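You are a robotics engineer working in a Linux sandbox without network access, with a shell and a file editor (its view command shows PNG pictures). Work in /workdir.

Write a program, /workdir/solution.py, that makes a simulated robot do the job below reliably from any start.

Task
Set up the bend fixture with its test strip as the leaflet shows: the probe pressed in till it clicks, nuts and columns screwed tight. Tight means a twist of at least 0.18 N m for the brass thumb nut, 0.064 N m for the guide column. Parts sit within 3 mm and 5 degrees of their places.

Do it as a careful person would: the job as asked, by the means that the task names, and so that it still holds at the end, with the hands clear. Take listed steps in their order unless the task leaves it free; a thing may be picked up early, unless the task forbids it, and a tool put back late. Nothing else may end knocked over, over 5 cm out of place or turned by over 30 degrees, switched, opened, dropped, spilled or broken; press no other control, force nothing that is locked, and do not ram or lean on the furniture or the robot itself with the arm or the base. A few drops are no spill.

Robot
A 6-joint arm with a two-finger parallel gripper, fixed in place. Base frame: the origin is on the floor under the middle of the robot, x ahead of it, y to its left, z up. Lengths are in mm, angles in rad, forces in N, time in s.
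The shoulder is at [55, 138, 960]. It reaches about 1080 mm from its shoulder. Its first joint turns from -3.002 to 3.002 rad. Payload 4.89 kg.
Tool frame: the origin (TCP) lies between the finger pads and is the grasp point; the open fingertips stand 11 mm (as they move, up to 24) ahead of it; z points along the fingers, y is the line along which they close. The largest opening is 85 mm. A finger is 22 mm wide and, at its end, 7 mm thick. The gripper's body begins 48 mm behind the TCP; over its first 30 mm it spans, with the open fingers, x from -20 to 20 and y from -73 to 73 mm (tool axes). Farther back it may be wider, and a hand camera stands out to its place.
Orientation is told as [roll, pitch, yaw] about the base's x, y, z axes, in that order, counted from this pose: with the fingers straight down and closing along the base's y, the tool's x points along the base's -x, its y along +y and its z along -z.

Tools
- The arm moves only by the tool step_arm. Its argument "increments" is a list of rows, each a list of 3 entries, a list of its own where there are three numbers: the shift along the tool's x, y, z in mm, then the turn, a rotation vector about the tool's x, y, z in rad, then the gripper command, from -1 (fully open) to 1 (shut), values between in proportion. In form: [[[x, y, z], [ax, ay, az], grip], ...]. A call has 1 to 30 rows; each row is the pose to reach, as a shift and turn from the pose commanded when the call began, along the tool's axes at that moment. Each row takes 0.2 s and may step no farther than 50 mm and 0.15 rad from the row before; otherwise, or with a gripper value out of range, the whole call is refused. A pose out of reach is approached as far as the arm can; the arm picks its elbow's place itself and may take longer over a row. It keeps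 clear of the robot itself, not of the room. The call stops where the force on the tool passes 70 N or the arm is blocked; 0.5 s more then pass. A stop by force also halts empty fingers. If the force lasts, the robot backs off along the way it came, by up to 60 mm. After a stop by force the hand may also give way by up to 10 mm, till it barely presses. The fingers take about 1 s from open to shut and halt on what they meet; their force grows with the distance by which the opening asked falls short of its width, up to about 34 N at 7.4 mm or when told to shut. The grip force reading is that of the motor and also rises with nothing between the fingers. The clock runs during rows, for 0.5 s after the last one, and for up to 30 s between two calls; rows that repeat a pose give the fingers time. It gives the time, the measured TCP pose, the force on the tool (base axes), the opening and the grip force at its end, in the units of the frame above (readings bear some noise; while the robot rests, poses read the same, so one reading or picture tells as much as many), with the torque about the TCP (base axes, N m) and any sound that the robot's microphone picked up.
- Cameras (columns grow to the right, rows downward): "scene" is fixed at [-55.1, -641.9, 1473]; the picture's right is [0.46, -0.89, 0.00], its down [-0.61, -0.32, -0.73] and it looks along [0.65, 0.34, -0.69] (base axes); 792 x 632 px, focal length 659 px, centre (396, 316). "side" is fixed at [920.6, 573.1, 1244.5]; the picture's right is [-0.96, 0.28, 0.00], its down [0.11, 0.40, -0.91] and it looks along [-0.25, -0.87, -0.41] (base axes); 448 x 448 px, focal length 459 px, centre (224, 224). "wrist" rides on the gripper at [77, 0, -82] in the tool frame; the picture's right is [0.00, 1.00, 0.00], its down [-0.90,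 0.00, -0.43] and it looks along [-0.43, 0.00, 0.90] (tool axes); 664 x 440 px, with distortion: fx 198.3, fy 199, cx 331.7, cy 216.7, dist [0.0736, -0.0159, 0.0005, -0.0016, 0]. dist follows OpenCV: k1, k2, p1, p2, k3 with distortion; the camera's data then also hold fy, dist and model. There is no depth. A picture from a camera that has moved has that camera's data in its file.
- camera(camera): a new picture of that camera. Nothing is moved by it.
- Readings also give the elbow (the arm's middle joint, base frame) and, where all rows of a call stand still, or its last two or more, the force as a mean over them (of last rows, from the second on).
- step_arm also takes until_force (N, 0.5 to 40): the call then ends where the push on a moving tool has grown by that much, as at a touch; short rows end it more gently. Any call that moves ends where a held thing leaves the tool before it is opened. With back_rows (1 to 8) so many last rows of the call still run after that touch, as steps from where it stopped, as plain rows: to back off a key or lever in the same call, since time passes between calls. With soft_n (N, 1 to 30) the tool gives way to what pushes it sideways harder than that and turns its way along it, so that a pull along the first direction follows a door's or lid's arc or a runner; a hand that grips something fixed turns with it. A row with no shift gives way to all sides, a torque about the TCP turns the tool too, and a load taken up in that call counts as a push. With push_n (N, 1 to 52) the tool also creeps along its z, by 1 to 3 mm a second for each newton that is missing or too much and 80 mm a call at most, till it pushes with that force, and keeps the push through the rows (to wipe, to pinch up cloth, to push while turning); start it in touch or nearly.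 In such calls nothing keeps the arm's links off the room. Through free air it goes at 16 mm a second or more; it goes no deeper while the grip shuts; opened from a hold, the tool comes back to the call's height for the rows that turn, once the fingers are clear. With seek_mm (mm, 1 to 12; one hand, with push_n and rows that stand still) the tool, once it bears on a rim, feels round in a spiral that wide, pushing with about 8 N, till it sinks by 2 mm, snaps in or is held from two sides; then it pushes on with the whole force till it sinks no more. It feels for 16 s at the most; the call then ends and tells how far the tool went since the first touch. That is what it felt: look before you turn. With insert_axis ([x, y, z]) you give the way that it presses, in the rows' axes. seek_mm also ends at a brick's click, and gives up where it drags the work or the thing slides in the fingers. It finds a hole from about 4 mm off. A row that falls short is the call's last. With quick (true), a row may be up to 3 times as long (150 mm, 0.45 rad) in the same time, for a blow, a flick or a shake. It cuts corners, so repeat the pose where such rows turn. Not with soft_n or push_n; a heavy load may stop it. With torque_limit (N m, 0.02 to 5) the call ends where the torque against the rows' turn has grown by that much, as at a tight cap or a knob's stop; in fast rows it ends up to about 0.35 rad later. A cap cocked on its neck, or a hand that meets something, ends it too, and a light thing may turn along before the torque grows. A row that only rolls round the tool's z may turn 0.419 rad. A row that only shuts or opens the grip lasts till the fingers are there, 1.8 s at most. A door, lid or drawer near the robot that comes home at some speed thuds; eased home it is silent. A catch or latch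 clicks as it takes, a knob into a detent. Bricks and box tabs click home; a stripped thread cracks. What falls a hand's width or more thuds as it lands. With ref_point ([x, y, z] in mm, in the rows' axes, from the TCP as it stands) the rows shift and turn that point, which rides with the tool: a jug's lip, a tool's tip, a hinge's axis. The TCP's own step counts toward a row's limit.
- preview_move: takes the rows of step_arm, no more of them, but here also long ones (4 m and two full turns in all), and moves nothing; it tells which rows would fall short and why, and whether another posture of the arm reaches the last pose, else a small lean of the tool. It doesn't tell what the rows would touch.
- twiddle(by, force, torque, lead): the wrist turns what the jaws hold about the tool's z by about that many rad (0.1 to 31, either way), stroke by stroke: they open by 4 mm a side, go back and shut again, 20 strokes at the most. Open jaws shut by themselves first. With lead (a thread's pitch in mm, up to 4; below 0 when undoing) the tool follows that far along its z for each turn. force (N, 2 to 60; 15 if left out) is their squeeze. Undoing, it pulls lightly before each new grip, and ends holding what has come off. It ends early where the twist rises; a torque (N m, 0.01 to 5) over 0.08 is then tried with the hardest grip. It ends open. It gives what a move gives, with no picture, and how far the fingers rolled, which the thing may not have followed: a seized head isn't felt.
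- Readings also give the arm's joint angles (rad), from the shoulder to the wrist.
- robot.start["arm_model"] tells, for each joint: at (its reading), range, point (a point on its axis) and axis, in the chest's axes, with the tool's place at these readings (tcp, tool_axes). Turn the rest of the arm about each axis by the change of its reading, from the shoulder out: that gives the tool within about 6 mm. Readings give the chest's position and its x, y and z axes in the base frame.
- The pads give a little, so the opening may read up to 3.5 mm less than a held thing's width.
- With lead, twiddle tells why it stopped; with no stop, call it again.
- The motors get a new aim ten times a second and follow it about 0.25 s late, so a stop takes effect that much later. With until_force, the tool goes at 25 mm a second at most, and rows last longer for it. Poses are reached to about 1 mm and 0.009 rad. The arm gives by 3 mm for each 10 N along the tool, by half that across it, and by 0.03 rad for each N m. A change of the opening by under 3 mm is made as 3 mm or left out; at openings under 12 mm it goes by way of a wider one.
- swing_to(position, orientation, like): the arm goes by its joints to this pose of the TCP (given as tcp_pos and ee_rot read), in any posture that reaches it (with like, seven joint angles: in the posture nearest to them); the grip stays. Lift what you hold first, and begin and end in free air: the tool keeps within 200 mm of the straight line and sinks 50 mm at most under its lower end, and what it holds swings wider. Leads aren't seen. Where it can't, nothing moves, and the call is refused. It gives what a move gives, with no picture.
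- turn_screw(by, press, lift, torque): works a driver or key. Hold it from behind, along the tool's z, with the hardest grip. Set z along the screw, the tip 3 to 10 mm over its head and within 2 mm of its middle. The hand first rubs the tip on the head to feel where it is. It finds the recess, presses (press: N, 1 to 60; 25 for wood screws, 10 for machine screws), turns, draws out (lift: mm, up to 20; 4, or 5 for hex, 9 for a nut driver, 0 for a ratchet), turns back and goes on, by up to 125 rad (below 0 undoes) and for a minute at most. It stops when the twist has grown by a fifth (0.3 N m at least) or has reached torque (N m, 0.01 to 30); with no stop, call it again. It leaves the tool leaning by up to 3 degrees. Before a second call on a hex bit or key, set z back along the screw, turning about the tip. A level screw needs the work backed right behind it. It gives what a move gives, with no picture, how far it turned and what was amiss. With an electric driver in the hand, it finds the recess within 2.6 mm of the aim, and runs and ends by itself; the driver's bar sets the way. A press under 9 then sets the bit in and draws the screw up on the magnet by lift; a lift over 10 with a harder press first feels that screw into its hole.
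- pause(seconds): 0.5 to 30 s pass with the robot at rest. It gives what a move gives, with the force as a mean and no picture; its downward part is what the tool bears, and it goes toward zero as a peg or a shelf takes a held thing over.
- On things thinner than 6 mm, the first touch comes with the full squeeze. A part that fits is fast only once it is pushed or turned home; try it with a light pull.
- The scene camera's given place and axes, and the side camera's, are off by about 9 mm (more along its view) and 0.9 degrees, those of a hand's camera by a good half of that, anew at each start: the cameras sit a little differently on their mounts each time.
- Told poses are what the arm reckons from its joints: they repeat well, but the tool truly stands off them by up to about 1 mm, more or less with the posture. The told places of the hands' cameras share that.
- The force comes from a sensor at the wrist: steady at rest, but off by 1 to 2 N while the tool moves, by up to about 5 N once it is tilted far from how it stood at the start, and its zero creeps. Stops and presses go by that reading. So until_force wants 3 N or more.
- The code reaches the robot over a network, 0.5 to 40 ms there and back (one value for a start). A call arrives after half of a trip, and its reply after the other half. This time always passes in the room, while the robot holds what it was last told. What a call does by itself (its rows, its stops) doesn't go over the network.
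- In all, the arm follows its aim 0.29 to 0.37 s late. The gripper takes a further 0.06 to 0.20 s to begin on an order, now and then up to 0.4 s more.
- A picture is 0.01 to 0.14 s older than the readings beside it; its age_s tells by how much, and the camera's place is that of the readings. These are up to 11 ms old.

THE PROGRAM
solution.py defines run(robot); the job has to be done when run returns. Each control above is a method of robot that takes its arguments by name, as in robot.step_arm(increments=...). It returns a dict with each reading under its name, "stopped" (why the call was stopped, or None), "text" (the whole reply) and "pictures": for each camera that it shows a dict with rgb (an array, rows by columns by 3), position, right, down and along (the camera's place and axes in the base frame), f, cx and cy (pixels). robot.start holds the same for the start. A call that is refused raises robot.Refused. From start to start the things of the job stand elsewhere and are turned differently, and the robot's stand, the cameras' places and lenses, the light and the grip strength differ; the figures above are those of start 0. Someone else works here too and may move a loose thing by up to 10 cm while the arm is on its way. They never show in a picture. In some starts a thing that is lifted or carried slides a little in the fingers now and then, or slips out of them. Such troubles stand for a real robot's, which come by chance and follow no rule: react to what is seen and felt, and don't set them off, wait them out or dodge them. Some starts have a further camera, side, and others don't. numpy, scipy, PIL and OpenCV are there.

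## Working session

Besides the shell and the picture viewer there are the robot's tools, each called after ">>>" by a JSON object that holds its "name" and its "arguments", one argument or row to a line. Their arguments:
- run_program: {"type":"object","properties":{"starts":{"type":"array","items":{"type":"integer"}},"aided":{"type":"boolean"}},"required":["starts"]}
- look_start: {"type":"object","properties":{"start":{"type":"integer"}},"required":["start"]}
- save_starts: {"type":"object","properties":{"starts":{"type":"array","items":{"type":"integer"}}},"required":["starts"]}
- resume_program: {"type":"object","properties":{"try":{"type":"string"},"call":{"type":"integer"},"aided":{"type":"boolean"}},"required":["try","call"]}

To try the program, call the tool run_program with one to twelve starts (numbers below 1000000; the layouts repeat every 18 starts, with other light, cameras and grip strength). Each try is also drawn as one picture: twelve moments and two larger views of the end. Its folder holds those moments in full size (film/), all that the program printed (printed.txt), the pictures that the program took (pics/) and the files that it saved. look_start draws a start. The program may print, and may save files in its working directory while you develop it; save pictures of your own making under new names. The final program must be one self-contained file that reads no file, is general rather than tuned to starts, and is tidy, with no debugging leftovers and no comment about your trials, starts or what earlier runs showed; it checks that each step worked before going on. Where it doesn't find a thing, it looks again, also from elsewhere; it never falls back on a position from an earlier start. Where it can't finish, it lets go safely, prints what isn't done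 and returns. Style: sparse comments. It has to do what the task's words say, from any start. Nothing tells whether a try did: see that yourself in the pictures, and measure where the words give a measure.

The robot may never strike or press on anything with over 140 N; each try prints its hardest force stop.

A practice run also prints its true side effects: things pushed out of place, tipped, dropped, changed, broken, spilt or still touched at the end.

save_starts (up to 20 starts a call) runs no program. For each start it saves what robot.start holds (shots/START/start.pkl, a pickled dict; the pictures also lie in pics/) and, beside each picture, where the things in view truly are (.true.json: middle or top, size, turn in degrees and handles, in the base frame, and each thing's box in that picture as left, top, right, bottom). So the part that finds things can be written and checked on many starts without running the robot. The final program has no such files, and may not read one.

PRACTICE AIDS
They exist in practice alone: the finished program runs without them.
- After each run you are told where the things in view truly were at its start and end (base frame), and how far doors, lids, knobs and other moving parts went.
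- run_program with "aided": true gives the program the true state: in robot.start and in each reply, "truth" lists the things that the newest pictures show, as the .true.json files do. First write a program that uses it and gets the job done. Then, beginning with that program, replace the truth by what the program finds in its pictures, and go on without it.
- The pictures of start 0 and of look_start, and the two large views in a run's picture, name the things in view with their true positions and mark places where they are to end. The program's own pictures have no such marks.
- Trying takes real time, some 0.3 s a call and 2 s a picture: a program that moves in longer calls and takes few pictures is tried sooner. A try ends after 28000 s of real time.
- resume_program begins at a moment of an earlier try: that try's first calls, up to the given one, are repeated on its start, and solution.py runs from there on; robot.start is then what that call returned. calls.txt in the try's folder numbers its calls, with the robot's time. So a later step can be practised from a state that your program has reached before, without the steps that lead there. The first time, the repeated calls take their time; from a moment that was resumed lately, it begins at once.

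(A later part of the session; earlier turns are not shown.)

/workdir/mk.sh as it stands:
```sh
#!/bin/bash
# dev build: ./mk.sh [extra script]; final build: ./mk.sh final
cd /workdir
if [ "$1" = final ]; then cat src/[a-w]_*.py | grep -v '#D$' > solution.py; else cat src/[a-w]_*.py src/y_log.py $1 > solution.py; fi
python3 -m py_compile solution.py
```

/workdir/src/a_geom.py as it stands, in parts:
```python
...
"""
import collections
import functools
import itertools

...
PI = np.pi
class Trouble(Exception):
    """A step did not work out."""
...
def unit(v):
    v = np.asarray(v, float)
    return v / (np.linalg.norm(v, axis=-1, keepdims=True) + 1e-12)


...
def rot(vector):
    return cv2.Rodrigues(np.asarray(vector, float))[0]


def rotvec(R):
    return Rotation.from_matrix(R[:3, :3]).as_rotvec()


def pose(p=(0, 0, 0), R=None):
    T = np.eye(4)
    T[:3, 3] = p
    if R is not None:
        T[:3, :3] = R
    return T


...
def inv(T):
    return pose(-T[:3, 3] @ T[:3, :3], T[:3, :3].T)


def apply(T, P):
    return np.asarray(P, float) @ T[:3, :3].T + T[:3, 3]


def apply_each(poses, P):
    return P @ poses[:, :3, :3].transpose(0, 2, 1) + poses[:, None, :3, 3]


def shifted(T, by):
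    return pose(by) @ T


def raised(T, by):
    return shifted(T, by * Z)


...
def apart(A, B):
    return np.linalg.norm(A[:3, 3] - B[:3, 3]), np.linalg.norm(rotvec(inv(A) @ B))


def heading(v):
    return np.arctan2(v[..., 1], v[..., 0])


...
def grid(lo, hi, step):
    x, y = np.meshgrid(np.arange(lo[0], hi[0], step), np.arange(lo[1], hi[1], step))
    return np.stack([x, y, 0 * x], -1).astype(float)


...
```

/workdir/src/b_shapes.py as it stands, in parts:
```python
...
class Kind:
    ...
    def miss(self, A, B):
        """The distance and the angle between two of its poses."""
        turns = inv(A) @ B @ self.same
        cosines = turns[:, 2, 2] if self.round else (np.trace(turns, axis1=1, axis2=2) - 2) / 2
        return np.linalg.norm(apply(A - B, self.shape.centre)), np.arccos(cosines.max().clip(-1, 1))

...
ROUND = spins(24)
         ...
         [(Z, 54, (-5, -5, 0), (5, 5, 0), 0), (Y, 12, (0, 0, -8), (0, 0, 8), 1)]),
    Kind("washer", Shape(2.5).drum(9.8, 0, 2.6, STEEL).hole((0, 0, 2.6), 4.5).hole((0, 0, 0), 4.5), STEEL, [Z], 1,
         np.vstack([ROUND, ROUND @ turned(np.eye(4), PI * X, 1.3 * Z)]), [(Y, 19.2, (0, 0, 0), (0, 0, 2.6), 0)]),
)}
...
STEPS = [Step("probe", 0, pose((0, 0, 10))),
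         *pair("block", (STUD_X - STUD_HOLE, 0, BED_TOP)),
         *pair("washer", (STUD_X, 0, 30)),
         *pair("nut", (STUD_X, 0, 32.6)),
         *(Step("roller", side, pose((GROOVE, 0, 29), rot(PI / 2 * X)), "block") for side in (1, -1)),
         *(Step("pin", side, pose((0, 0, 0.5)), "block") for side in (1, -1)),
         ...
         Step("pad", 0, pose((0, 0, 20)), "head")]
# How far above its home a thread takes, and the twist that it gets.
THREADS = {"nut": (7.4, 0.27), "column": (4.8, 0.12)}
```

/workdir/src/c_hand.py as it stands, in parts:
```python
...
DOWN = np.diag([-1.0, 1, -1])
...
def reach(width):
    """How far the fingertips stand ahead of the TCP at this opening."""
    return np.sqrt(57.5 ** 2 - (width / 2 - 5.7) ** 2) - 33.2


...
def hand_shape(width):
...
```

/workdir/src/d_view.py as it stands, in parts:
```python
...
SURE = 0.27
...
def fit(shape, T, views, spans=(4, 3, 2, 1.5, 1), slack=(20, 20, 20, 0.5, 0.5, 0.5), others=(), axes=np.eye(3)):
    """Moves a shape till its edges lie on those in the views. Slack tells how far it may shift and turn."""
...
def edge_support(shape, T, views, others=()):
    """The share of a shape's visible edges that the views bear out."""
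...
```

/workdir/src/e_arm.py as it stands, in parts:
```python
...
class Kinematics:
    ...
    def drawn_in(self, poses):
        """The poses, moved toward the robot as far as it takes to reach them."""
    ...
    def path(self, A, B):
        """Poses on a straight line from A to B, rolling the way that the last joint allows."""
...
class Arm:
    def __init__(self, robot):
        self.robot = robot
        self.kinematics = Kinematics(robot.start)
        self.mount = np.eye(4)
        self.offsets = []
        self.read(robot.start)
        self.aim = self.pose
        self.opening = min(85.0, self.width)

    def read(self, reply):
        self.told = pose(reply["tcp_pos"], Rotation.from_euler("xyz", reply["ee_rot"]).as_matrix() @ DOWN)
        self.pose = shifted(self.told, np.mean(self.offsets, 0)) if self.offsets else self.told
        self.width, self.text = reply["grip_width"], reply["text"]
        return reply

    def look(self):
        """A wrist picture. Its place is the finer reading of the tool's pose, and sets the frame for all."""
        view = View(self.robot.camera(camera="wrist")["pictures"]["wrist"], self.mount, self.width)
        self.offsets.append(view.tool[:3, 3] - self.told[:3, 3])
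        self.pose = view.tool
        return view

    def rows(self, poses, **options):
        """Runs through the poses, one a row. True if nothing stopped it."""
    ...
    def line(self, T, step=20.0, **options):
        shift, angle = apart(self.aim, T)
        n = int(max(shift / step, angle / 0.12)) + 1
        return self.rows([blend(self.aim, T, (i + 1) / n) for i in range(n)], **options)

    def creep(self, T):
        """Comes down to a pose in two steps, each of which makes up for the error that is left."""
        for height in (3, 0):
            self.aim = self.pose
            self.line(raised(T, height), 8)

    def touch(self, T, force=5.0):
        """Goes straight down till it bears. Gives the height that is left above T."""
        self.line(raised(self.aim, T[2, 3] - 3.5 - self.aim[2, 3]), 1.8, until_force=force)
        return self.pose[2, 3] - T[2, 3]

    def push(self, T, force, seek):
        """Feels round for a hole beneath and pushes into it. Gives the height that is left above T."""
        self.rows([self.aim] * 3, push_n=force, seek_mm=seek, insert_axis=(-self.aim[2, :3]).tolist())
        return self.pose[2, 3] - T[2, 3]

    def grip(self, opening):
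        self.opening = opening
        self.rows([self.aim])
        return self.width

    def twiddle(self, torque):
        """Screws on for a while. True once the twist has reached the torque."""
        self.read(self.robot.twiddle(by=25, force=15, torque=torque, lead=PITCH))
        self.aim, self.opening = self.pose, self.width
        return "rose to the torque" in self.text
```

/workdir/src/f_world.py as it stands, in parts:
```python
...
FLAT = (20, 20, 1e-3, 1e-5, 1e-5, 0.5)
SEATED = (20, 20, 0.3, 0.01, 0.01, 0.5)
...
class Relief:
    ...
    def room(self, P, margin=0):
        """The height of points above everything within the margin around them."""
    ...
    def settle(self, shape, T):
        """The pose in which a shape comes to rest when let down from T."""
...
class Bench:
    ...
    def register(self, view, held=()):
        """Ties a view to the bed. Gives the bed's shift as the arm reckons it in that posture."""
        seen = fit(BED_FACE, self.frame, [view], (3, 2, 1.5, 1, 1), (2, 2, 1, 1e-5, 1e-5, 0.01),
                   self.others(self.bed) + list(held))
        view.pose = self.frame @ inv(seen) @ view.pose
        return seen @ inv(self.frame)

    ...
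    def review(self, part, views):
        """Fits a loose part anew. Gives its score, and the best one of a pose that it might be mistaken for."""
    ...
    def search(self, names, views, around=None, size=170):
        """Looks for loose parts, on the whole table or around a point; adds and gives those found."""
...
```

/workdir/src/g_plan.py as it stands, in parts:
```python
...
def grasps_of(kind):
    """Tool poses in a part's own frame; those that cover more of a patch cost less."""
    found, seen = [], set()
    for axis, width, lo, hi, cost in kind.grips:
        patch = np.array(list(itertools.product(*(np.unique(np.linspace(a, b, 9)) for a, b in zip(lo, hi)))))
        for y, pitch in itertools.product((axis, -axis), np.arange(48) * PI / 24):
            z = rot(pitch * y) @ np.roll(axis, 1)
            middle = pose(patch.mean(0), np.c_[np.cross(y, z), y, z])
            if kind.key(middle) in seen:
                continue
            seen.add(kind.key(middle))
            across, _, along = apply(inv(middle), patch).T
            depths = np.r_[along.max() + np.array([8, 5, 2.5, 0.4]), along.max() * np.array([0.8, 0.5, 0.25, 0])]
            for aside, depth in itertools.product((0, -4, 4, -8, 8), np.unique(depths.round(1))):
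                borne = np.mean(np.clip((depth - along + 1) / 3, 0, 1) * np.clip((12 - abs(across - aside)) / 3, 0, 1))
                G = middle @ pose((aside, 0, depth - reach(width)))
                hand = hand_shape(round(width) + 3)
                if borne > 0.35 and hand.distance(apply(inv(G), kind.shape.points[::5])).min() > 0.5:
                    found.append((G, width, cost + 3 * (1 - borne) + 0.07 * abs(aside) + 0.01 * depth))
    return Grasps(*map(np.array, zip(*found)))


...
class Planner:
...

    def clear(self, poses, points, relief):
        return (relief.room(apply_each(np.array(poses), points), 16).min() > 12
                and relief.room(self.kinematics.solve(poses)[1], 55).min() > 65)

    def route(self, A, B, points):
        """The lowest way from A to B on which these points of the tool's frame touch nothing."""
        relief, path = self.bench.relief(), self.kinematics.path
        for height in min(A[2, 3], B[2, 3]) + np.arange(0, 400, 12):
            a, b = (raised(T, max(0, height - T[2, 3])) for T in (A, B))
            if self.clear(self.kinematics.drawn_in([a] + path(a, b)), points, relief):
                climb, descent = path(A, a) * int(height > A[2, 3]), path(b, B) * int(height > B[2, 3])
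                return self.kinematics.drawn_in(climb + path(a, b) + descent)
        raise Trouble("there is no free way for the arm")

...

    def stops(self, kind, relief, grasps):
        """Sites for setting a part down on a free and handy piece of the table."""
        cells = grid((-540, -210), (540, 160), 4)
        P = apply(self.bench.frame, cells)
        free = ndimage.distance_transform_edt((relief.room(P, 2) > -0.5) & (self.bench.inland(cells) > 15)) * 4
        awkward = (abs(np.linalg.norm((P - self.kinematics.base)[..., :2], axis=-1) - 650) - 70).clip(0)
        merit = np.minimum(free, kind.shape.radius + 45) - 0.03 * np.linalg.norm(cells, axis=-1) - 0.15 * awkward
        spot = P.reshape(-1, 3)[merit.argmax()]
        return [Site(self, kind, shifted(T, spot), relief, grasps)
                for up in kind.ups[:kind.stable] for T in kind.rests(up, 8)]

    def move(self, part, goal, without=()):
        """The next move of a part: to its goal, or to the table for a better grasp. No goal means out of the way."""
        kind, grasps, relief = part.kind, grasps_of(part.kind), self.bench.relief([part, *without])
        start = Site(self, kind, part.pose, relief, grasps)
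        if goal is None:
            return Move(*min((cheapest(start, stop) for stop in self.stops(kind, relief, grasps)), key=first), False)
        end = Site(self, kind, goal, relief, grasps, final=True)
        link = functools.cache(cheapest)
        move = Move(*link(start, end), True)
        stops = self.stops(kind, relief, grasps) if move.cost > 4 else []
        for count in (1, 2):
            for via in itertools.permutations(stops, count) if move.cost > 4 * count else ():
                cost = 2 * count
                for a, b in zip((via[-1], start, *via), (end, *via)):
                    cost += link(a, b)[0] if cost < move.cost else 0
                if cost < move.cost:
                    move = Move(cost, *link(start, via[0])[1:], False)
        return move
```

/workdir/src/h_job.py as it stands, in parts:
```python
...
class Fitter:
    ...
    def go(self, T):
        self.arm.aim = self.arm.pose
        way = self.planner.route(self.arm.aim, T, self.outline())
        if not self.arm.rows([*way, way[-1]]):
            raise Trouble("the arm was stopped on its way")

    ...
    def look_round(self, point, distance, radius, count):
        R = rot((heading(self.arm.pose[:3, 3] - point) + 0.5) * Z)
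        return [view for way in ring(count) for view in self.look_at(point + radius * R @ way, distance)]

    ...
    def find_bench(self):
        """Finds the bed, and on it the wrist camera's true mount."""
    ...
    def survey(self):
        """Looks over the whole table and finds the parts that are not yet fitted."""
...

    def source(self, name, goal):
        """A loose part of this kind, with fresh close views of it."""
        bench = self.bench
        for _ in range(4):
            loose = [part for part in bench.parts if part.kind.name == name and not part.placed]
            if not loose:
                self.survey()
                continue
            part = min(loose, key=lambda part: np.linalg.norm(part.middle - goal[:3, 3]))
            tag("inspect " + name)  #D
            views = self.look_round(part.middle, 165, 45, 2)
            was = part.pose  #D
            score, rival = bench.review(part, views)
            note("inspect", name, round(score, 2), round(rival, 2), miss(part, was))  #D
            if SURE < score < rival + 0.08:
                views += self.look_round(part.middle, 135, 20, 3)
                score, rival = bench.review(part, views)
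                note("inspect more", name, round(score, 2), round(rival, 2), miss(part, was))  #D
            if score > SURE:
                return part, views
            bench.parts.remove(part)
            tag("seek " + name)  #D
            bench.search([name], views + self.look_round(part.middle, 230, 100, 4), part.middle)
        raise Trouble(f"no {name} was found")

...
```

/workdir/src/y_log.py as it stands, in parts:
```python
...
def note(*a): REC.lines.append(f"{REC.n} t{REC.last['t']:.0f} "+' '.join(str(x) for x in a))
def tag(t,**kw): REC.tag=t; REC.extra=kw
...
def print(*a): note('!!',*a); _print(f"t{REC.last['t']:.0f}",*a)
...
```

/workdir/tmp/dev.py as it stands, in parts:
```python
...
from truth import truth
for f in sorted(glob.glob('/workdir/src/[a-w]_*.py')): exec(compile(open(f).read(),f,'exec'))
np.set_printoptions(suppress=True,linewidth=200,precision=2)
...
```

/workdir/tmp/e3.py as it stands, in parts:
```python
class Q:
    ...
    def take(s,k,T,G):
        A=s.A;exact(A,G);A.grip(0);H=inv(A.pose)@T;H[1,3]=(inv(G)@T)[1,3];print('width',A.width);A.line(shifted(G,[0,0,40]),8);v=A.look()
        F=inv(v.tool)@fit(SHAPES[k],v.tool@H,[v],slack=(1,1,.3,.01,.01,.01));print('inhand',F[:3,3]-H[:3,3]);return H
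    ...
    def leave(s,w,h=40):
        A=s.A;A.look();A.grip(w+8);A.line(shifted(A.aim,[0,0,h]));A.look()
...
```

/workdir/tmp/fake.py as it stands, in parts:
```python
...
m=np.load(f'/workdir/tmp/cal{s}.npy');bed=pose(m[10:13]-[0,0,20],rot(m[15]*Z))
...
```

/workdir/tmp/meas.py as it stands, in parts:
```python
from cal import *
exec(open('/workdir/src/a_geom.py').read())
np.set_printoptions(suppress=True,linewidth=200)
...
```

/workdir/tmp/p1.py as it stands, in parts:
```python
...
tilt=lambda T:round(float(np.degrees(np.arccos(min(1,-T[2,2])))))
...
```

View /workdir/tmp/a.png

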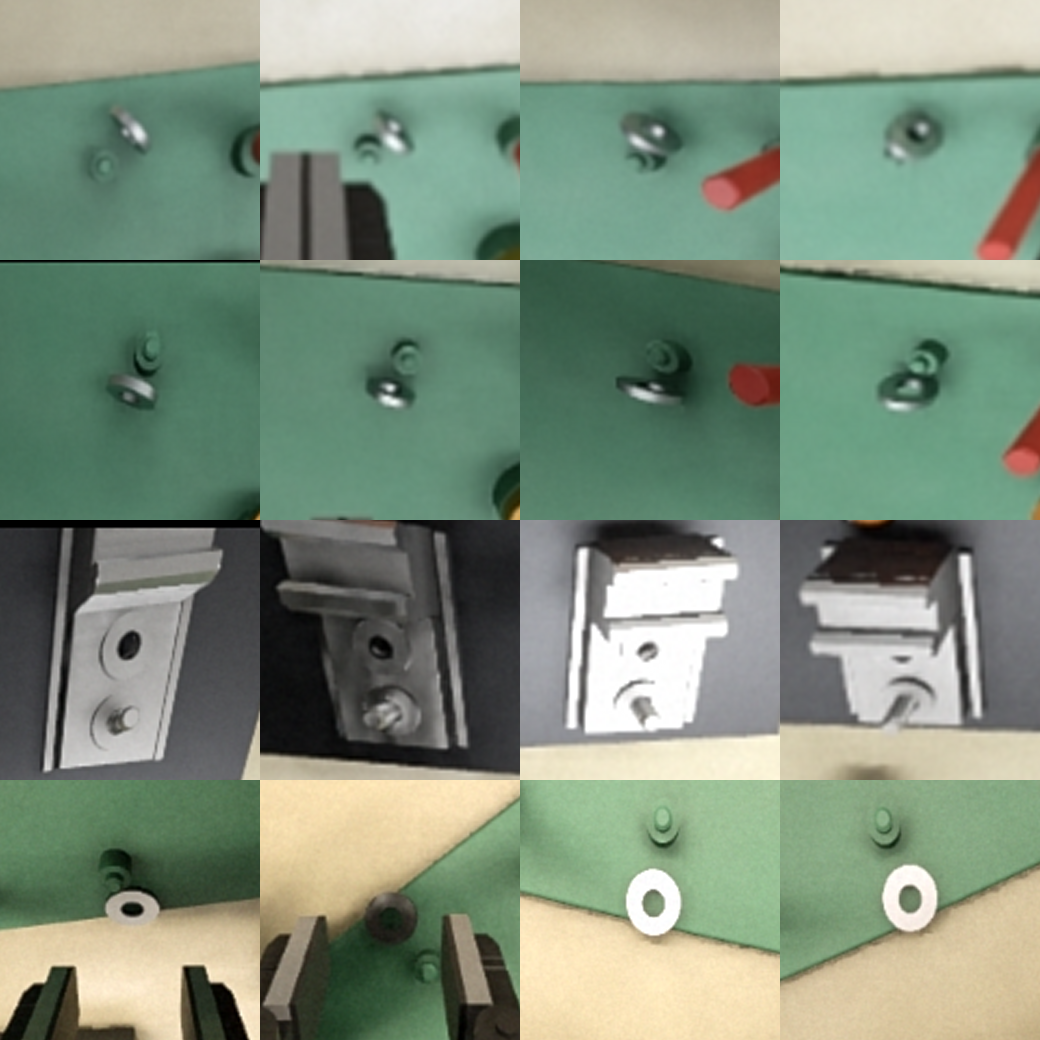

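```bash
cd /workdir; cp -r src tmp/src_r14; python3 - <<'E'
import re
def sub(f,a,b):
    p='/workdir/src/'+f; s=open(p).read(); assert s.count(a)==1,(f,a,s.count(a)); open(p,'w').write(s.replace(a,b))
sub('b_shapes.py','''# How far above its home a thread takes, and the twist that it gets.
THREADS = {"nut": (7.4, 0.27), "column": (4.8, 0.12)}''','''TORQUES = {"nut": 0.27, "column": 0.12}
# How far above its home a part is let go. The probe's fingers need room to slide down on it.
LET_GO = collections.defaultdict(float, washer=5.0, nut=7.4, column=4.8, probe=-5.0)''')
sub('b_shapes.py','STEEL, [Z], 1,\n         np.vstack([ROUND, ROUND @ turned','STEEL, [Z, X], 1,\n         np.vstack([ROUND, ROUND @ turned')
sub('g_plan.py','+ 0.01 * depth))','+ 0.02 * abs(depth - 6.5)))')
sub('e_arm.py','''        self.width, self.text = reply["grip_width"], reply["text"]
''','''        self.width, self.text = reply["grip_width"], reply["text"]
        self.clicks += any(sound in self.text.partition("heard")[2] for sound in ("snap", "click"))
''')
sub('e_arm.py','''        self.offsets = []
''','''        self.offsets, self.clicks = [], 0
''')
sub('e_arm.py','''                self.aim = self.pose
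                return not stopped''','''                self.aim = self.pose
                if "left the tool" in self.text:
                    raise Trouble("a part slipped from the fingers")
                return not stopped''')
p='/workdir/src/h_job.py'; s=open(p).read()
a=s.index('    def source('); 
new='''    def inspect(self, part):
        """Close views of a loose part. If it is gone, there are none, and it is sought nearby."""
        bench = self.bench
        tag("inspect " + part.kind.name)  #D
        views = self.look_round(part.middle, 165, 45, 2)
        was = part.pose  #D
        score, rival = bench.review(part, views)
        note("inspect", part.kind.name, round(score, 2), round(rival, 2), miss(part, was))  #D
        if SURE < score < rival + 0.08:
            views += self.look_round(part.middle, 135, 20, 3)
            score, rival = bench.review(part, views)
            note("inspect more", part.kind.name, round(score, 2), round(rival, 2), miss(part, was))  #D
        if score > SURE:
            return views
        bench.parts.remove(part)
        tag("seek " + part.kind.name)  #D
        bench.search([part.kind.name], views + self.look_round(part.middle, 230, 100, 4), part.middle)
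        return []

    def source(self, name, goal):
        """A loose part of this kind, with fresh close views of it."""
        surveys = 0
        for _ in range(6):
            loose = [part for part in self.bench.parts if part.kind.name == name and not part.placed]
            if loose:
                part = min(loose, key=lambda part: np.linalg.norm(part.middle - goal[:3, 3]))
                if views := self.inspect(part):
                    return part, views
            elif surveys < 2:
                surveys += 1
                self.survey()
        raise Trouble(f"no {name} was found")

    # Handling

    def pick(self, part, take, views):
        """Grips a part and lifts it free."""
        arm, bench = self.arm, self.bench
        grasp = inv(part.pose) @ take.tool
        top = apply(part.pose, part.shape.corners)[:, 2].max()
        height = np.clip(top + 12 - apply(take.tool, hand_shape(take.opening).fingers)[:, 2].min(), 30, 70)
        back = height * unit(Z - take.tool[2, 1] * take.tool[:3, 1])
        arm.opening = take.opening
        tag("pick " + part.kind.name, part=part.pose)  #D
        self.go(shifted(take.tool, back))
        view, was = arm.look(), part.pose
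        before = edge_support(part.shape, was, views, bench.others(part))
        part.pose = fit(part.shape, was, views + [view], (3, 2, 1.5, 1), SEATED, bench.others(part))
        now = edge_support(part.shape, part.pose, [view], bench.others(part))
        note("hover", round(before, 2), round(now, 2), miss(part, was))  #D
        if now < 0.45 * before:
            raise Trouble(f"the {part.kind.name} is no longer where it was")
        tool = part.pose @ grasp
        arm.creep(shifted(tool, back - 6 * Z))
        if not arm.line(tool, 4, until_force=8) and apart(arm.pose, tool)[0] > 2:
            self.planner.failures.append(tool)
            raise Trouble(f"the fingers met something by the {part.kind.name}")
        arm.grip(take.width + 3)
        width = arm.grip(take.width - 8.5)
        tag("grip " + part.kind.name, part=part.pose)  #D
        view = arm.look()
        note("width", width, "off", (inv(tool) @ arm.pose)[:3, 3])  #D
        if abs(width - take.width) > 3:
            self.planner.failures.append(tool)
            bench.letdowns.append((part.kind.name, part.middle))
            arm.grip(max(take.opening, min(85.0, width + 6)))
            raise Trouble(f"the fingers did not close on the {part.kind.name} as they should")
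        hold = inv(arm.pose) @ tool @ inv(take.tool) @ take.part
        self.held, self.hold = part, shifted(hold, -(inv(arm.pose) @ tool)[1, 3] * Y)
        self.shown = self.in_hand(view, self.hold)[0]
        bench.parts.remove(part)
        part.in_holder = False
        if not self.lift():
            raise Trouble(f"the {part.kind.name} did not come along")

    def depth(self, T):
        """How far the held part has to rise from this pose to be free."""
        return max(0.0, -self.bench.relief().room(apply(T, self.held.shape.points), 6).min())

    def lift(self):
        return self.arm.line(raised(self.arm.aim, min(70, self.depth(self.arm.pose @ self.hold) + 12)), 6)

    def in_hand(self, view, guess):
        """Where the held part shows in the tool's frame, and how much better that fits than the guess."""
        shape, T = self.held.shape, view.tool @ guess
        seen = fit(shape, T, [view], (6, 4, 3, 2, 1.5, 1), (2, 0.3, 2, 0.003, 0.1, 0.003), axes=view.tool[:3, :3])
        return inv(view.tool) @ seen, edge_support(shape, seen, [view]) - edge_support(shape, T, [view])

    def check_hold(self, view, enough):
        """Follows a part that has slid in the fingers."""
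        shown, gain = self.in_hand(view, self.shown)
        note("hold", round(edge_support(self.held.shape, view.tool @ shown, [view]), 2), round(gain, 2), apply(shown - self.shown, self.held.shape.centre), np.degrees(rotvec(shown @ inv(self.shown))[1]).round(1))  #D
        if gain > enough:
            self.hold, self.shown = shown @ inv(self.shown) @ self.hold, shown

    def bring(self, target, on_bed, again=False):
        """Carries the held part to just above a pose; gives the tool's pose when it is there."""
        arm, depth = self.arm, self.depth(target)
        self.go(raised(target, depth + 16) @ inv(self.hold))
        tag("bring " + self.held.kind.name, hold=self.hold, target=target)  #D
        view = arm.look()
        self.check_hold(view, 0.05 if again else 0.2)
        if on_bed:
            drift = self.bench.register(view, [(self.held.shape, view.tool @ self.hold)])
            note("drift", (drift @ target - target)[:3, 3])  #D
            target = drift @ target
        tool = target @ inv(self.hold)
        arm.creep(raised(tool, depth + 5))
        return tool

    def seat(self, tool, seek):
        """Lowers the held part till the tool is at this pose. True if it got there."""
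        arm = self.arm
        left = arm.touch(tool)
        note("touch", round(left, 1))  #D
        if left > 2.5:
            left = arm.touch(tool)
            note("touch", round(left, 1))  #D
        for force in (8, 8, 20):
            if left > 2.5:
                left = arm.push(tool, force, seek)
                note("seek", round(left, 1))  #D
        return left <= 2.5

    def press(self, tool, seek):
        """Presses the held probe in. True once it has clicked."""
        arm, clicks = self.arm, self.arm.clicks
        arm.touch(tool)
        for force in (28, 40, 50):
            if arm.clicks == clicks:
                left = arm.push(tool, force, seek)
                note("press", force, round(left, 1))  #D
        return arm.clicks > clicks

    def insert(self, leave):
        """Puts the held part in and lets go. Gives the pose at which it is left, as the arm reckons it."""
        name = self.held.kind.name
        for seek in (3, 4, 5):
            tool = self.bring(leave.part, True, again=seek > 3)
            if self.press(tool, seek) if name == "probe" else self.seat(tool, seek):
                self.release(leave.opening)
                return tool @ self.hold
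            self.lift()
        raise Trouble(f"the {name} did not go in")

    def set_down(self, T, opening):
        left = self.arm.touch(self.bring(T, False))
        note("set down", round(left, 1))  #D
        self.release(opening)
        self.rise()

    def release(self, opening):
        part = self.held
        part.pose, self.held = self.arm.pose @ self.hold, None
        self.bench.parts.append(part)
        self.arm.grip(opening)

    def rise(self):
        self.arm.line(raised(self.arm.aim, 32), 8)

    def screw(self, kind, start):
        """Screws a part that stands at the start of its thread down tight."""
        arm = self.arm
        _, width, lo, _, _ = kind.grips[0]

        def grip_pose(height):
            R = rot(heading(-arm.pose[:3, 0]) * Z) @ DOWN
            return pose(apply(start, lo) + (height + reach(width) + 0.5) * Z, R)

        shift, angle = apart(arm.pose, grip_pose(0))
        if shift > 20 or angle > 0.05:
            self.rise()
            arm.opening = width + 14
            self.go(grip_pose(35))
            arm.creep(grip_pose(28))
            if arm.touch(grip_pose(6)) > 0:
                raise Trouble(f"the {kind.name} does not stand straight")
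        for i in range(5):
            arm.creep(grip_pose(-min(2.5 * i, LET_GO[kind.name])))
            if arm.twiddle(TORQUES[kind.name]):
                return
        raise Trouble(f"the {kind.name} did not get tight")

    def verify(self, part, goal):
        """Looks whether a part is in its place, and where the parts that carry others now are."""
        bench, kind = self.bench, part.kind
        tag("verify " + kind.name, target=goal)  #D
        part.pose = goal
        views = self.look_round(part.middle, 150, 45, 2)
        for view in views:
            bench.register(view)
        others = bench.others(part)
        seen = fit(part.shape, goal, views, slack=(2, 2, 1, 0.02, 0.02, 0.05), others=others)
        score, (shift, angle) = bench.score(kind, seen, views, others), kind.miss(seen, goal)
        note("verify", kind.name, round(score, 2), apply(inv(bench.frame) @ (seen - goal), part.shape.centre), np.degrees(angle).round(1))  #D
        # Steel on steel hardly shows, and only the strip has play enough to lie askew.
        if score < (0.1 if kind.name == "washer" else SURE) or shift > (1.9 if kind.name == "strip" else 3) or angle > 0.075:
            part.pose = seen
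            raise Trouble(f"the {kind.name} is not in its place")
        for each in [part] + [other for (name, _), other in self.fitted.items() if name in ("block", "head")]:
            if np.linalg.norm(each.middle - part.middle) < 60:
                each.pose = fit(each.shape, each.pose, views, (3, 2, 1.5, 1), FLAT, bench.others(each))

    def make_room(self, part, goal):
        """Moves away a loose part that keeps the fingers from this one."""
        near = [other for other in self.bench.parts if other is not part and not other.placed
                and np.linalg.norm(other.middle - part.middle) < other.shape.radius + part.shape.radius + 40]
        for other in sorted(near, key=lambda other: other.in_holder):
            if np.isfinite(self.planner.move(part, goal, [other]).cost) and (views := self.inspect(other)):
                move = self.planner.move(other, None)
                if np.isfinite(move.cost):
                    self.pick(other, move.take, views)
                    return self.set_down(move.leave.part, move.leave.opening)
        self.bench.letdowns.append((part.kind.name, part.middle))
        raise Trouble(f"there is no way to grasp the {part.kind.name}")

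    def fetch(self, name, goal):
        """Takes a part to this pose, by way of the table if it needs another grasp."""
        for _ in range(6):
            part, views = self.source(name, goal)
            offset, angle = part.middle - apply(goal, part.shape.centre), part.kind.miss(part.pose, goal)[1]
            if name not in ("probe", "strip") and np.hypot(*offset[:2]) < 2 and offset[2] < 2 and angle < 0.07:
                return part, goal
            move = self.planner.move(part, goal)
            if np.isinf(move.cost):
                self.make_room(part, goal)
                continue
            note("move", round(move.cost, 1), move.final, tilt(move.take.tool), tilt(move.leave.tool), move.take.opening)  #D
            self.pick(part, move.take, views)
            if move.final:
                return part, self.insert(move.leave)
            self.set_down(move.leave.part, move.leave.opening)
        raise Trouble(f"the {name} could not be turned the right way")

    def fit_part(self, step):
        goal = (self.fitted[step.parent, step.side].pose if step.parent else self.bench.frame) @ step.place
        part, left_at = self.fetch(step.name, raised(goal, LET_GO[step.name]))
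        if step.name in TORQUES:
            self.screw(part.kind, left_at)
        self.rise()
        self.verify(part, goal)
        part.placed = True
        self.fitted[step.name, step.side] = part

    def recover(self):
        """Gets the hand empty and clear after a mishap."""
        arm, part = self.arm, self.held
        arm.aim = arm.pose
        if part and arm.width > arm.opening + 3:
            self.lift()
            T = arm.pose @ self.hold
            T = shifted(T, self.planner.free_spot(part.shape) - apply(T, part.shape.centre))
            T = raised(T, self.bench.frame[2, 3] - apply(T, part.shape.corners)[:, 2].min())
            return self.set_down(T, arm.width + 14)
        if part:
            self.held = None
            part.pose = self.bench.relief().settle(part.shape, arm.pose @ self.hold)
            self.bench.parts.append(part)
        self.rise()

    def work(self):
        self.find_bench()
        self.survey()
        for step in STEPS:
            note("== STEP", step.name, step.side)  #D
            for attempt in itertools.count():
                try:
                    if attempt:
                        self.recover()
                    self.fit_part(step)
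                    break
                except Trouble as trouble:
                    if attempt == 6:
                        raise
                    print(f"Trying again: {trouble}.")
        self.go(self.bench.frame @ pose((0, -80, 300), rot(PI / 2 * Z) @ DOWN))


def run(robot):
    fitter = Fitter(robot)
    try:
        fitter.work()
        print("The bend fixture is set up.")
    except (Trouble, robot.Refused) as trouble:
        left = [step.name for step in STEPS if (step.name, step.side) not in fitter.fitted]
        print(f"Stopped: {trouble}. Not fitted: {', '.join(left)}.")
        with contextlib.suppress(Trouble, robot.Refused):
            fitter.recover()
'''
open(p,'w').write(s[:a]+new)
sub('a_geom.py','import collections\n','import collections\nimport contextlib\n')
sub('g_plan.py','''    def stops(self, kind, relief, grasps):
        """Sites for setting a part down on a free and handy piece of the table."""
        cells = grid((-540, -210), (540, 160), 4)
''','''    def free_spot(self, shape, without=()):
        """A free and handy piece of the table."""
        cells, relief = grid((-540, -210), (540, 160), 4), self.bench.relief(without)
''')
sub('g_plan.py','''        merit = np.minimum(free, kind.shape.radius + 45) - 0.03 * np.linalg.norm(cells, axis=-1) - 0.15 * awkward
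        spot = P.reshape(-1, 3)[merit.argmax()]
''','''        merit = np.minimum(free, shape.radius + 45) - 0.03 * np.linalg.norm(cells, axis=-1) - 0.15 * awkward
        return P.reshape(-1, 3)[merit.argmax()]

    def stops(self, part, relief, grasps):
        """Sites for setting a part down on the table."""
        kind, spot = part.kind, self.free_spot(part.shape, [part])
''')
s=open('/workdir/src/g_plan.py').read().replace('self.stops(kind, relief','self.stops(part, relief'); open('/workdir/src/g_plan.py','w').write(s)
sub('g_plan.py','''    def clear(self, poses, points, relief):
        return (relief.room(apply_each(np.array(poses), points), 16).min() > 12
''','''    def clear(self, poses, points, relief, floor=0):
        P = apply_each(np.array(poses), points)
        return (P[..., 2].min() > self.bench.frame[2, 3] + floor and relief.room(P, 16).min() > 12
''')
sub('g_plan.py','''            if self.clear(self.kinematics.drawn_in([a] + path(a, b)), points, relief):''','''            if self.clear(self.kinematics.drawn_in([a] + path(a, b)), points, relief, floor):''')
sub('g_plan.py','''        relief, path = self.bench.relief(), self.kinematics.path
''','''        relief, path = self.bench.relief(), self.kinematics.path
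        floor = 42 if np.linalg.norm((A - B)[:2, 3]) > 100 else 0
''')
E
cat tmp/p1.py; cat tmp/r7.sh; cat tmp/fake.py | head -70
```

```text
from dev import *
def bench_of(s):
    parts,fr,out=pickle.load(open(f'w{s}.pkl','rb')); B=Bench(cal(s)[1]); B.leaflet.pose=fr[0]
    for side,T in zip((-1,1),fr[1:]): B.boards.append(Thing(BOARD,T)); B.holders.append(Thing(holders_shape(side),T))
    B.ground=Relief(B.frame,[B.bed,B.leaflet]+B.boards+B.holders); B.outline=out
    B.parts=[Thing(KINDS[n].shape,T,KINDS[n]) for n,T in parts]; return B
tilt=lambda T:round(float(np.degrees(np.arccos(min(1,-T[2,2])))))
def go(s):
    B=bench_of(s);P=Planner(Kinematics(start(s)),B);done={};o=f'{s}:'
    for st in STEPS:
        goal=(done[st.parent,st.side] if st.parent else B.frame)@st.place;done[st.name,st.side]=goal
        c=[p for p in B.parts if p.kind.name==st.name and not p.placed]
        if not c: o+=f' [no {st.name}]'; p=Thing(KINDS[st.name].shape,goal,KINDS[st.name]);p.placed=True;B.parts.append(p); continue
        p=min(c,key=lambda p:np.linalg.norm(p.middle-goal[:3,3]))
        for k in range(4):
            t=time.time();m=P.move(p,goal);t=time.time()-t
            if np.isinf(m.cost): o+=f' [{st.name} NONE {t:.0f}s]';break
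            if m.cost>2 or t>3 or not m.final or (st.name in THREADS and tilt(m.leave.tool)): o+=f' {st.name}{"" if m.final else "*"} {m.cost:.1f} {tilt(m.take.tool)}/{tilt(m.leave.tool)} w{m.take.width:.0f}+{m.take.opening-m.take.width:.0f}'+(f' {t:.0f}s' if t>2 else '')+';'
            p.pose=m.leave.part
            if m.final: break
        p.pose=goal;p.placed=True
    print(o,flush=True)
if __name__=='__main__':
  for k in KINDS.values():
    t=time.time();g=grasps_of(k)
    if sys.argv[1]=='0': print(k.name,len(g.poses),round(time.time()-t,1),end='; ')
  for s in sys.argv[1:]: go(int(s))
export OMP_NUM_THREADS=1 OPENBLAS_NUM_THREADS=1; python3 $1 0 1 2 3 4 5 6 7 8 > o1 2>&1 & python3 $1 9 10 11 12 13 14 15 16 17 > o2 2>&1; wait; cat o1 o2
# dry run with a kinematic stand-in and flat-shaded pictures, only to catch crashes
import sys,pickle,time
sys.path.insert(0,'/workdir'); sys.path.insert(0,'/workdir/tmp')
import solution as S
from solution import *
from builtins import print
import u
s=int(sys.argv[1]);st=u.start(s);parts,fr,out=pickle.load(open(f'/workdir/tmp/w{s}.pkl','rb'))
m=np.load(f'/workdir/tmp/cal{s}.npy');bed=pose(m[10:13]-[0,0,20],rot(m[15]*Z))
COL={-1:(150,150,170),GREEN:(70,140,115),BLUE:(40,100,180),RED:(200,50,45),ORANGE:(210,120,40),BLACK:(45,45,52),STEEL:(140,140,155),BRASS:(180,150,40),BRONZE:(160,100,45)}
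W=[[BOARD,fr[1],GREEN],[BOARD,fr[2],GREEN],[BED,bed,BLACK]]+[[KINDS[n].shape,T,KINDS[n].colour] for n,T in parts]
class R:
    Refused=KeyError;start=st
    def __init__(s): s.T=pose(st['tcp_pos'],DOWN);s.w=85;s.t=0;s.h=None
    def rep(s,text=''): return dict(t=s.t,tcp_pos=s.T[:3,3].round(1).tolist(),ee_rot=Rotation.from_matrix(s.T[:3,:3]@DOWN).as_euler('xyz'),force=[0,0,0],wrist_torque=[0,0,0],grip_width=s.w,text=text or 't: 0',stopped=None)
    def twiddle(s,**k):
        s.last[1]=raised(s.last[1],-3); return s.rep('rose to the torque')
    def step_arm(s,increments,**k):
        T0=p=s.T
        for a,b,g in increments:
            T=T0@pose(a,rot(b));d=apart(p,T);assert d[0]<=50 and d[1]<=.15,d;p=T
        s.T=T;s.t+=.5+.2*len(increments);w=(1-g)*42.5
        if s.h: s.h[0][1]=s.T@s.h[1]
        if w<1 and s.w>5 and not s.h:
            for o in W[3:]:
                P=apply(inv(s.T)@o[1],o[0].points);P=P[(abs(P[:,0])<11)&(P[:,2]<24)&(P[:,2]>-14)&(abs(P[:,1])<s.w/2)]
                if len(P): s.h=(o,inv(s.T)@o[1]);s.w=np.ptp(P[:,1]);s.last=o
        if w>1 and s.h: s.h[0][1]=raised(s.h[0][1],3.5);s.h=None
        if not s.h: s.w=w
        return s.rep('heard: snap' if 'push_n' in k else '')
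    def camera(s,camera):
        C=s.T@CAMERA;c=dict(st['pictures']['wrist']);c.update(position=C[:3,3],right=C[:3,0],down=C[:3,1],along=C[:3,2]);v=View(c)
        im=np.zeros((1320,1992,3),np.uint8);im[:]=(190,185,165)
        for sh,T,col in W[:3]+sorted(W[3:],key=lambda o:o[1][2,3]):
            i=0
            for a,b in zip(sh.starts,sh.starts[1:]+[len(sh.planes)]):
                n=8 if b-a<8 else 32;P=apply(T,sh.corners[i:i+n]);i+=n
                uv=v.project(P,clip=False)
                if (apply(inv(C),P)[:,2]>5).all(): cv2.fillConvexPoly(im,cv2.convexHull((uv*3+1).round().astype(np.int32)),[x*(1-.07*(i//8%3)) for x in COL[col]])
        c['rgb']=cv2.resize(im,(664,440),interpolation=cv2.INTER_AREA)+np.random.randint(0,4,(440,664,3)).astype(np.uint8);return dict(pictures=dict(wrist=c))
t=time.time();S.run(R());print(time.time()-t)
```

```bash
cd /workdir; cat > tmp/ed.py <<'E'
def sub(f,a,b):
    p='/workdir/src/'+f; s=open(p).read(); assert s.count(a)==1,(f,a,s.count(a)); open(p,'w').write(s.replace(a,b))
E
cd tmp; python3 - <<'E'
from ed import sub
sub('h_job.py','''        arm.grip(take.width + 3)
        width = arm.grip(take.width - 8.5)
''','''        if apply(tool, hand_shape(round(take.width)).fingers)[:, 2].min() > top - 3.2:
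            # Only the very tips get at it: they have to stay down, and a hard squeeze would shoot it out.
            arm.touch(tool)
            width = arm.grip(take.width - 4, push_n=6)
        else:
            width = arm.grip(take.width - 8.5)
''')
sub('e_arm.py','''    def grip(self, opening):
        self.opening = opening
        self.rows([self.aim])''','''    def grip(self, opening, **options):
        self.opening = opening
        self.rows([self.aim] * (5 if options else 1), **options)''')
sub('h_job.py','arm.width > arm.opening + 3','arm.width > arm.opening + 2')
sub('h_job.py','''    def verify(self, part, goal):
''','''    def verify(self, part, goal, slack):
''')
sub('h_job.py','''        # Steel on steel hardly shows, and only the strip has play enough to lie askew.
        if score < (0.1 if kind.name == "washer" else SURE) or shift > (1.9 if kind.name == "strip" else 3) or angle > 0.075:
            part.pose = seen
            raise Trouble(f"the {kind.name} is not in its place")
''','')
sub('h_job.py','''FLAT, bench.others(each))
''','''FLAT, bench.others(each))
        # A steel washer on a steel block hardly shows.
        return score > (0.1 if kind.name == "washer" else SURE) and shift < slack and angle < 0.075
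''')
sub('h_job.py','''        """Takes a part to this pose, by way of the table if it needs another grasp."""''','''        """Takes a part to a pose, by way of the table if it needs another grasp.

        Gives the part and where it was left, or None for that if it was seen to be there already.
        """''')
sub('h_job.py','''                return part, goal
''','''                return part, None
''')
sub('h_job.py','''    def fit_part(self, step):''','''    def fit_part(self, step, attempt):''')
sub('h_job.py','''        part, left_at = self.fetch(step.name, raised(goal, LET_GO[step.name]))
        if step.name in TORQUES:
            self.screw(part.kind, left_at)
        self.rise()
        self.verify(part, goal)
''','''        start = raised(goal, LET_GO[step.name])
        part, left_at = self.fetch(step.name, start)
        if step.name in TORQUES:
            self.screw(part.kind, start if left_at is None else left_at)
        self.rise()
        # Only the strip has play enough to lie nearly 3 mm off.
        slack = 1.9 if step.name == "strip" and attempt < 3 else 3
        if not self.verify(part, goal, slack) and left_at is not None:
            raise Trouble(f"the {step.name} is not in its place")
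''')
sub('h_job.py','self.fit_part(step)','self.fit_part(step, attempt)')
s=open('p1.py').read().replace('m=P.move(p,goal)','m=P.move(p,raised(goal,LET_GO[st.name]))').replace('THREADS','TORQUES').replace("if m.cost>2 or","if st.name in('washer','strip') and s==0: print(st.name,(inv(m.take.part)@m.take.tool)[2,3]-reach(m.take.width))\n            if m.cost>2.5 or"); open('p1.py','w').write(s)
s=open('fake.py').read().replace("if w<1 and s.w>5 and not s.h:","if w<s.w-5 and len(increments)==1 and not s.h:").replace("if w>1 and s.h:","if w>s.w and s.h:"); open('fake.py','w').write(s)
E
bash r7.sh p1.py; cd ..; ./mk.sh
```

```text
head 8445 1.8; strip 3811 0.6; pin 3488 0.3; probe 1740 0.2; bush 1776 0.2; nut 1780 0.2; pad 1780 0.2; block 10252 2.8; column 3159 0.4; roller 545 0.1; washer 805 0.1; washer -40.735173334073934
washer -40.73517333407405
strip -35.731365740680815
0: probe* 9.0 15/15 w20+7; probe 4.4 37/52 w20+14; block* 4.7 15/15 w30+14; roller* 3.2 0/0 w12+14;
1: probe* 6.8 1/0 w20+14; probe 4.5 37/52 w20+14; nut 4.6 38/52 w27+10;
2: probe* 6.8 0/0 w20+14; probe 4.5 37/52 w20+14;
3: probe 4.5 38/52 w20+14; roller* 4.6 17/7 w12+14;
4: probe 4.5 38/52 w20+14; strip 3.4 37/38 w38+14; column 1.2 23/23 w16+14;
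5: probe* 6.8 4/7 w20+14; probe 4.4 37/52 w20+14; column 0.9 15/15 w16+14;
6: probe* 8.7 8/7 w20+10; probe 4.5 37/52 w20+14; nut 0.7 8/8 w27+14;
7: probe* 6.9 0/0 w20+14; probe 4.5 37/52 w20+14; [no block] nut 2.4 45/45 w27+14;
8: probe 4.5 38/52 w20+14; [no roller] [no roller]
9: probe* 7.5 15/0 w20+14; probe 4.5 37/53 w20+14; head* 10.8 38/52 w17+14; head 4.6 37/53 w36+14;
10: probe* 6.8 0/0 w20+14; probe 4.5 37/52 w20+14;
11: probe* 6.8 1/0 w20+14; probe 4.4 37/53 w20+14; head* 10.8 38/52 w17+14; head 4.6 37/53 w36+14;
12: probe* 7.5 15/0 w20+14; probe 4.5 37/52 w20+14;
13: probe* 9.7 27/22 w20+14; probe 4.5 37/52 w20+14; roller* 6.2 38/37 w12+14; column 1.0 15/15 w16+14; [no head]
14: probe* 6.7 0/0 w20+14; probe 4.4 37/52 w20+14; block 4.8 41/38 w30+14;
15: probe 4.5 38/52 w20+14; pad* 8.2 52/38 w26+14; pad 3.8 45/45 w26+14;
16: probe* 6.9 0/0 w20+14; probe 4.5 37/53 w20+14;
17: probe 4.4 38/53 w20+14; nut 0.9 15/15 w27+14; [roller NONE 0s]
```

```bash
cd /workdir/tmp; timeout 560 python3 fake.py 12 2>&1 | tail -15; tail -5 notes.txt | cut -c1-200
```

```text
t185 Trying again: the washer is not in its place.
t221 Trying again: the washer is not in its place.
t236 Trying again: there is no way to grasp the washer.
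t348 Trying again: no washer was found.
t389 Trying again: there is no way to grasp the washer.
t413 Trying again: there is no way to grasp the washer.
t462 Stopped: there is no way to grasp the washer. Not fitted: washer, washer, nut, nut, roller, roller, pin, pin, strip, column, column, head, bush, bush, pad.
122.96222472190857
385 t413 !! Trying again: there is no way to grasp the washer.
390 t418 inspect washer 0.16 0 2.9mm 2.3deg
428 t456 survey 15 missing ['washer', 'head']
432 t462 inspect washer 0.3 0 0.7mm 3.7deg
432 t462 !! Stopped: there is no way to grasp the washer. Not fitted: washer, washer, nut, nut, roller, roller, pin, pin, strip, column, column, head, bush, bush, pad.
```

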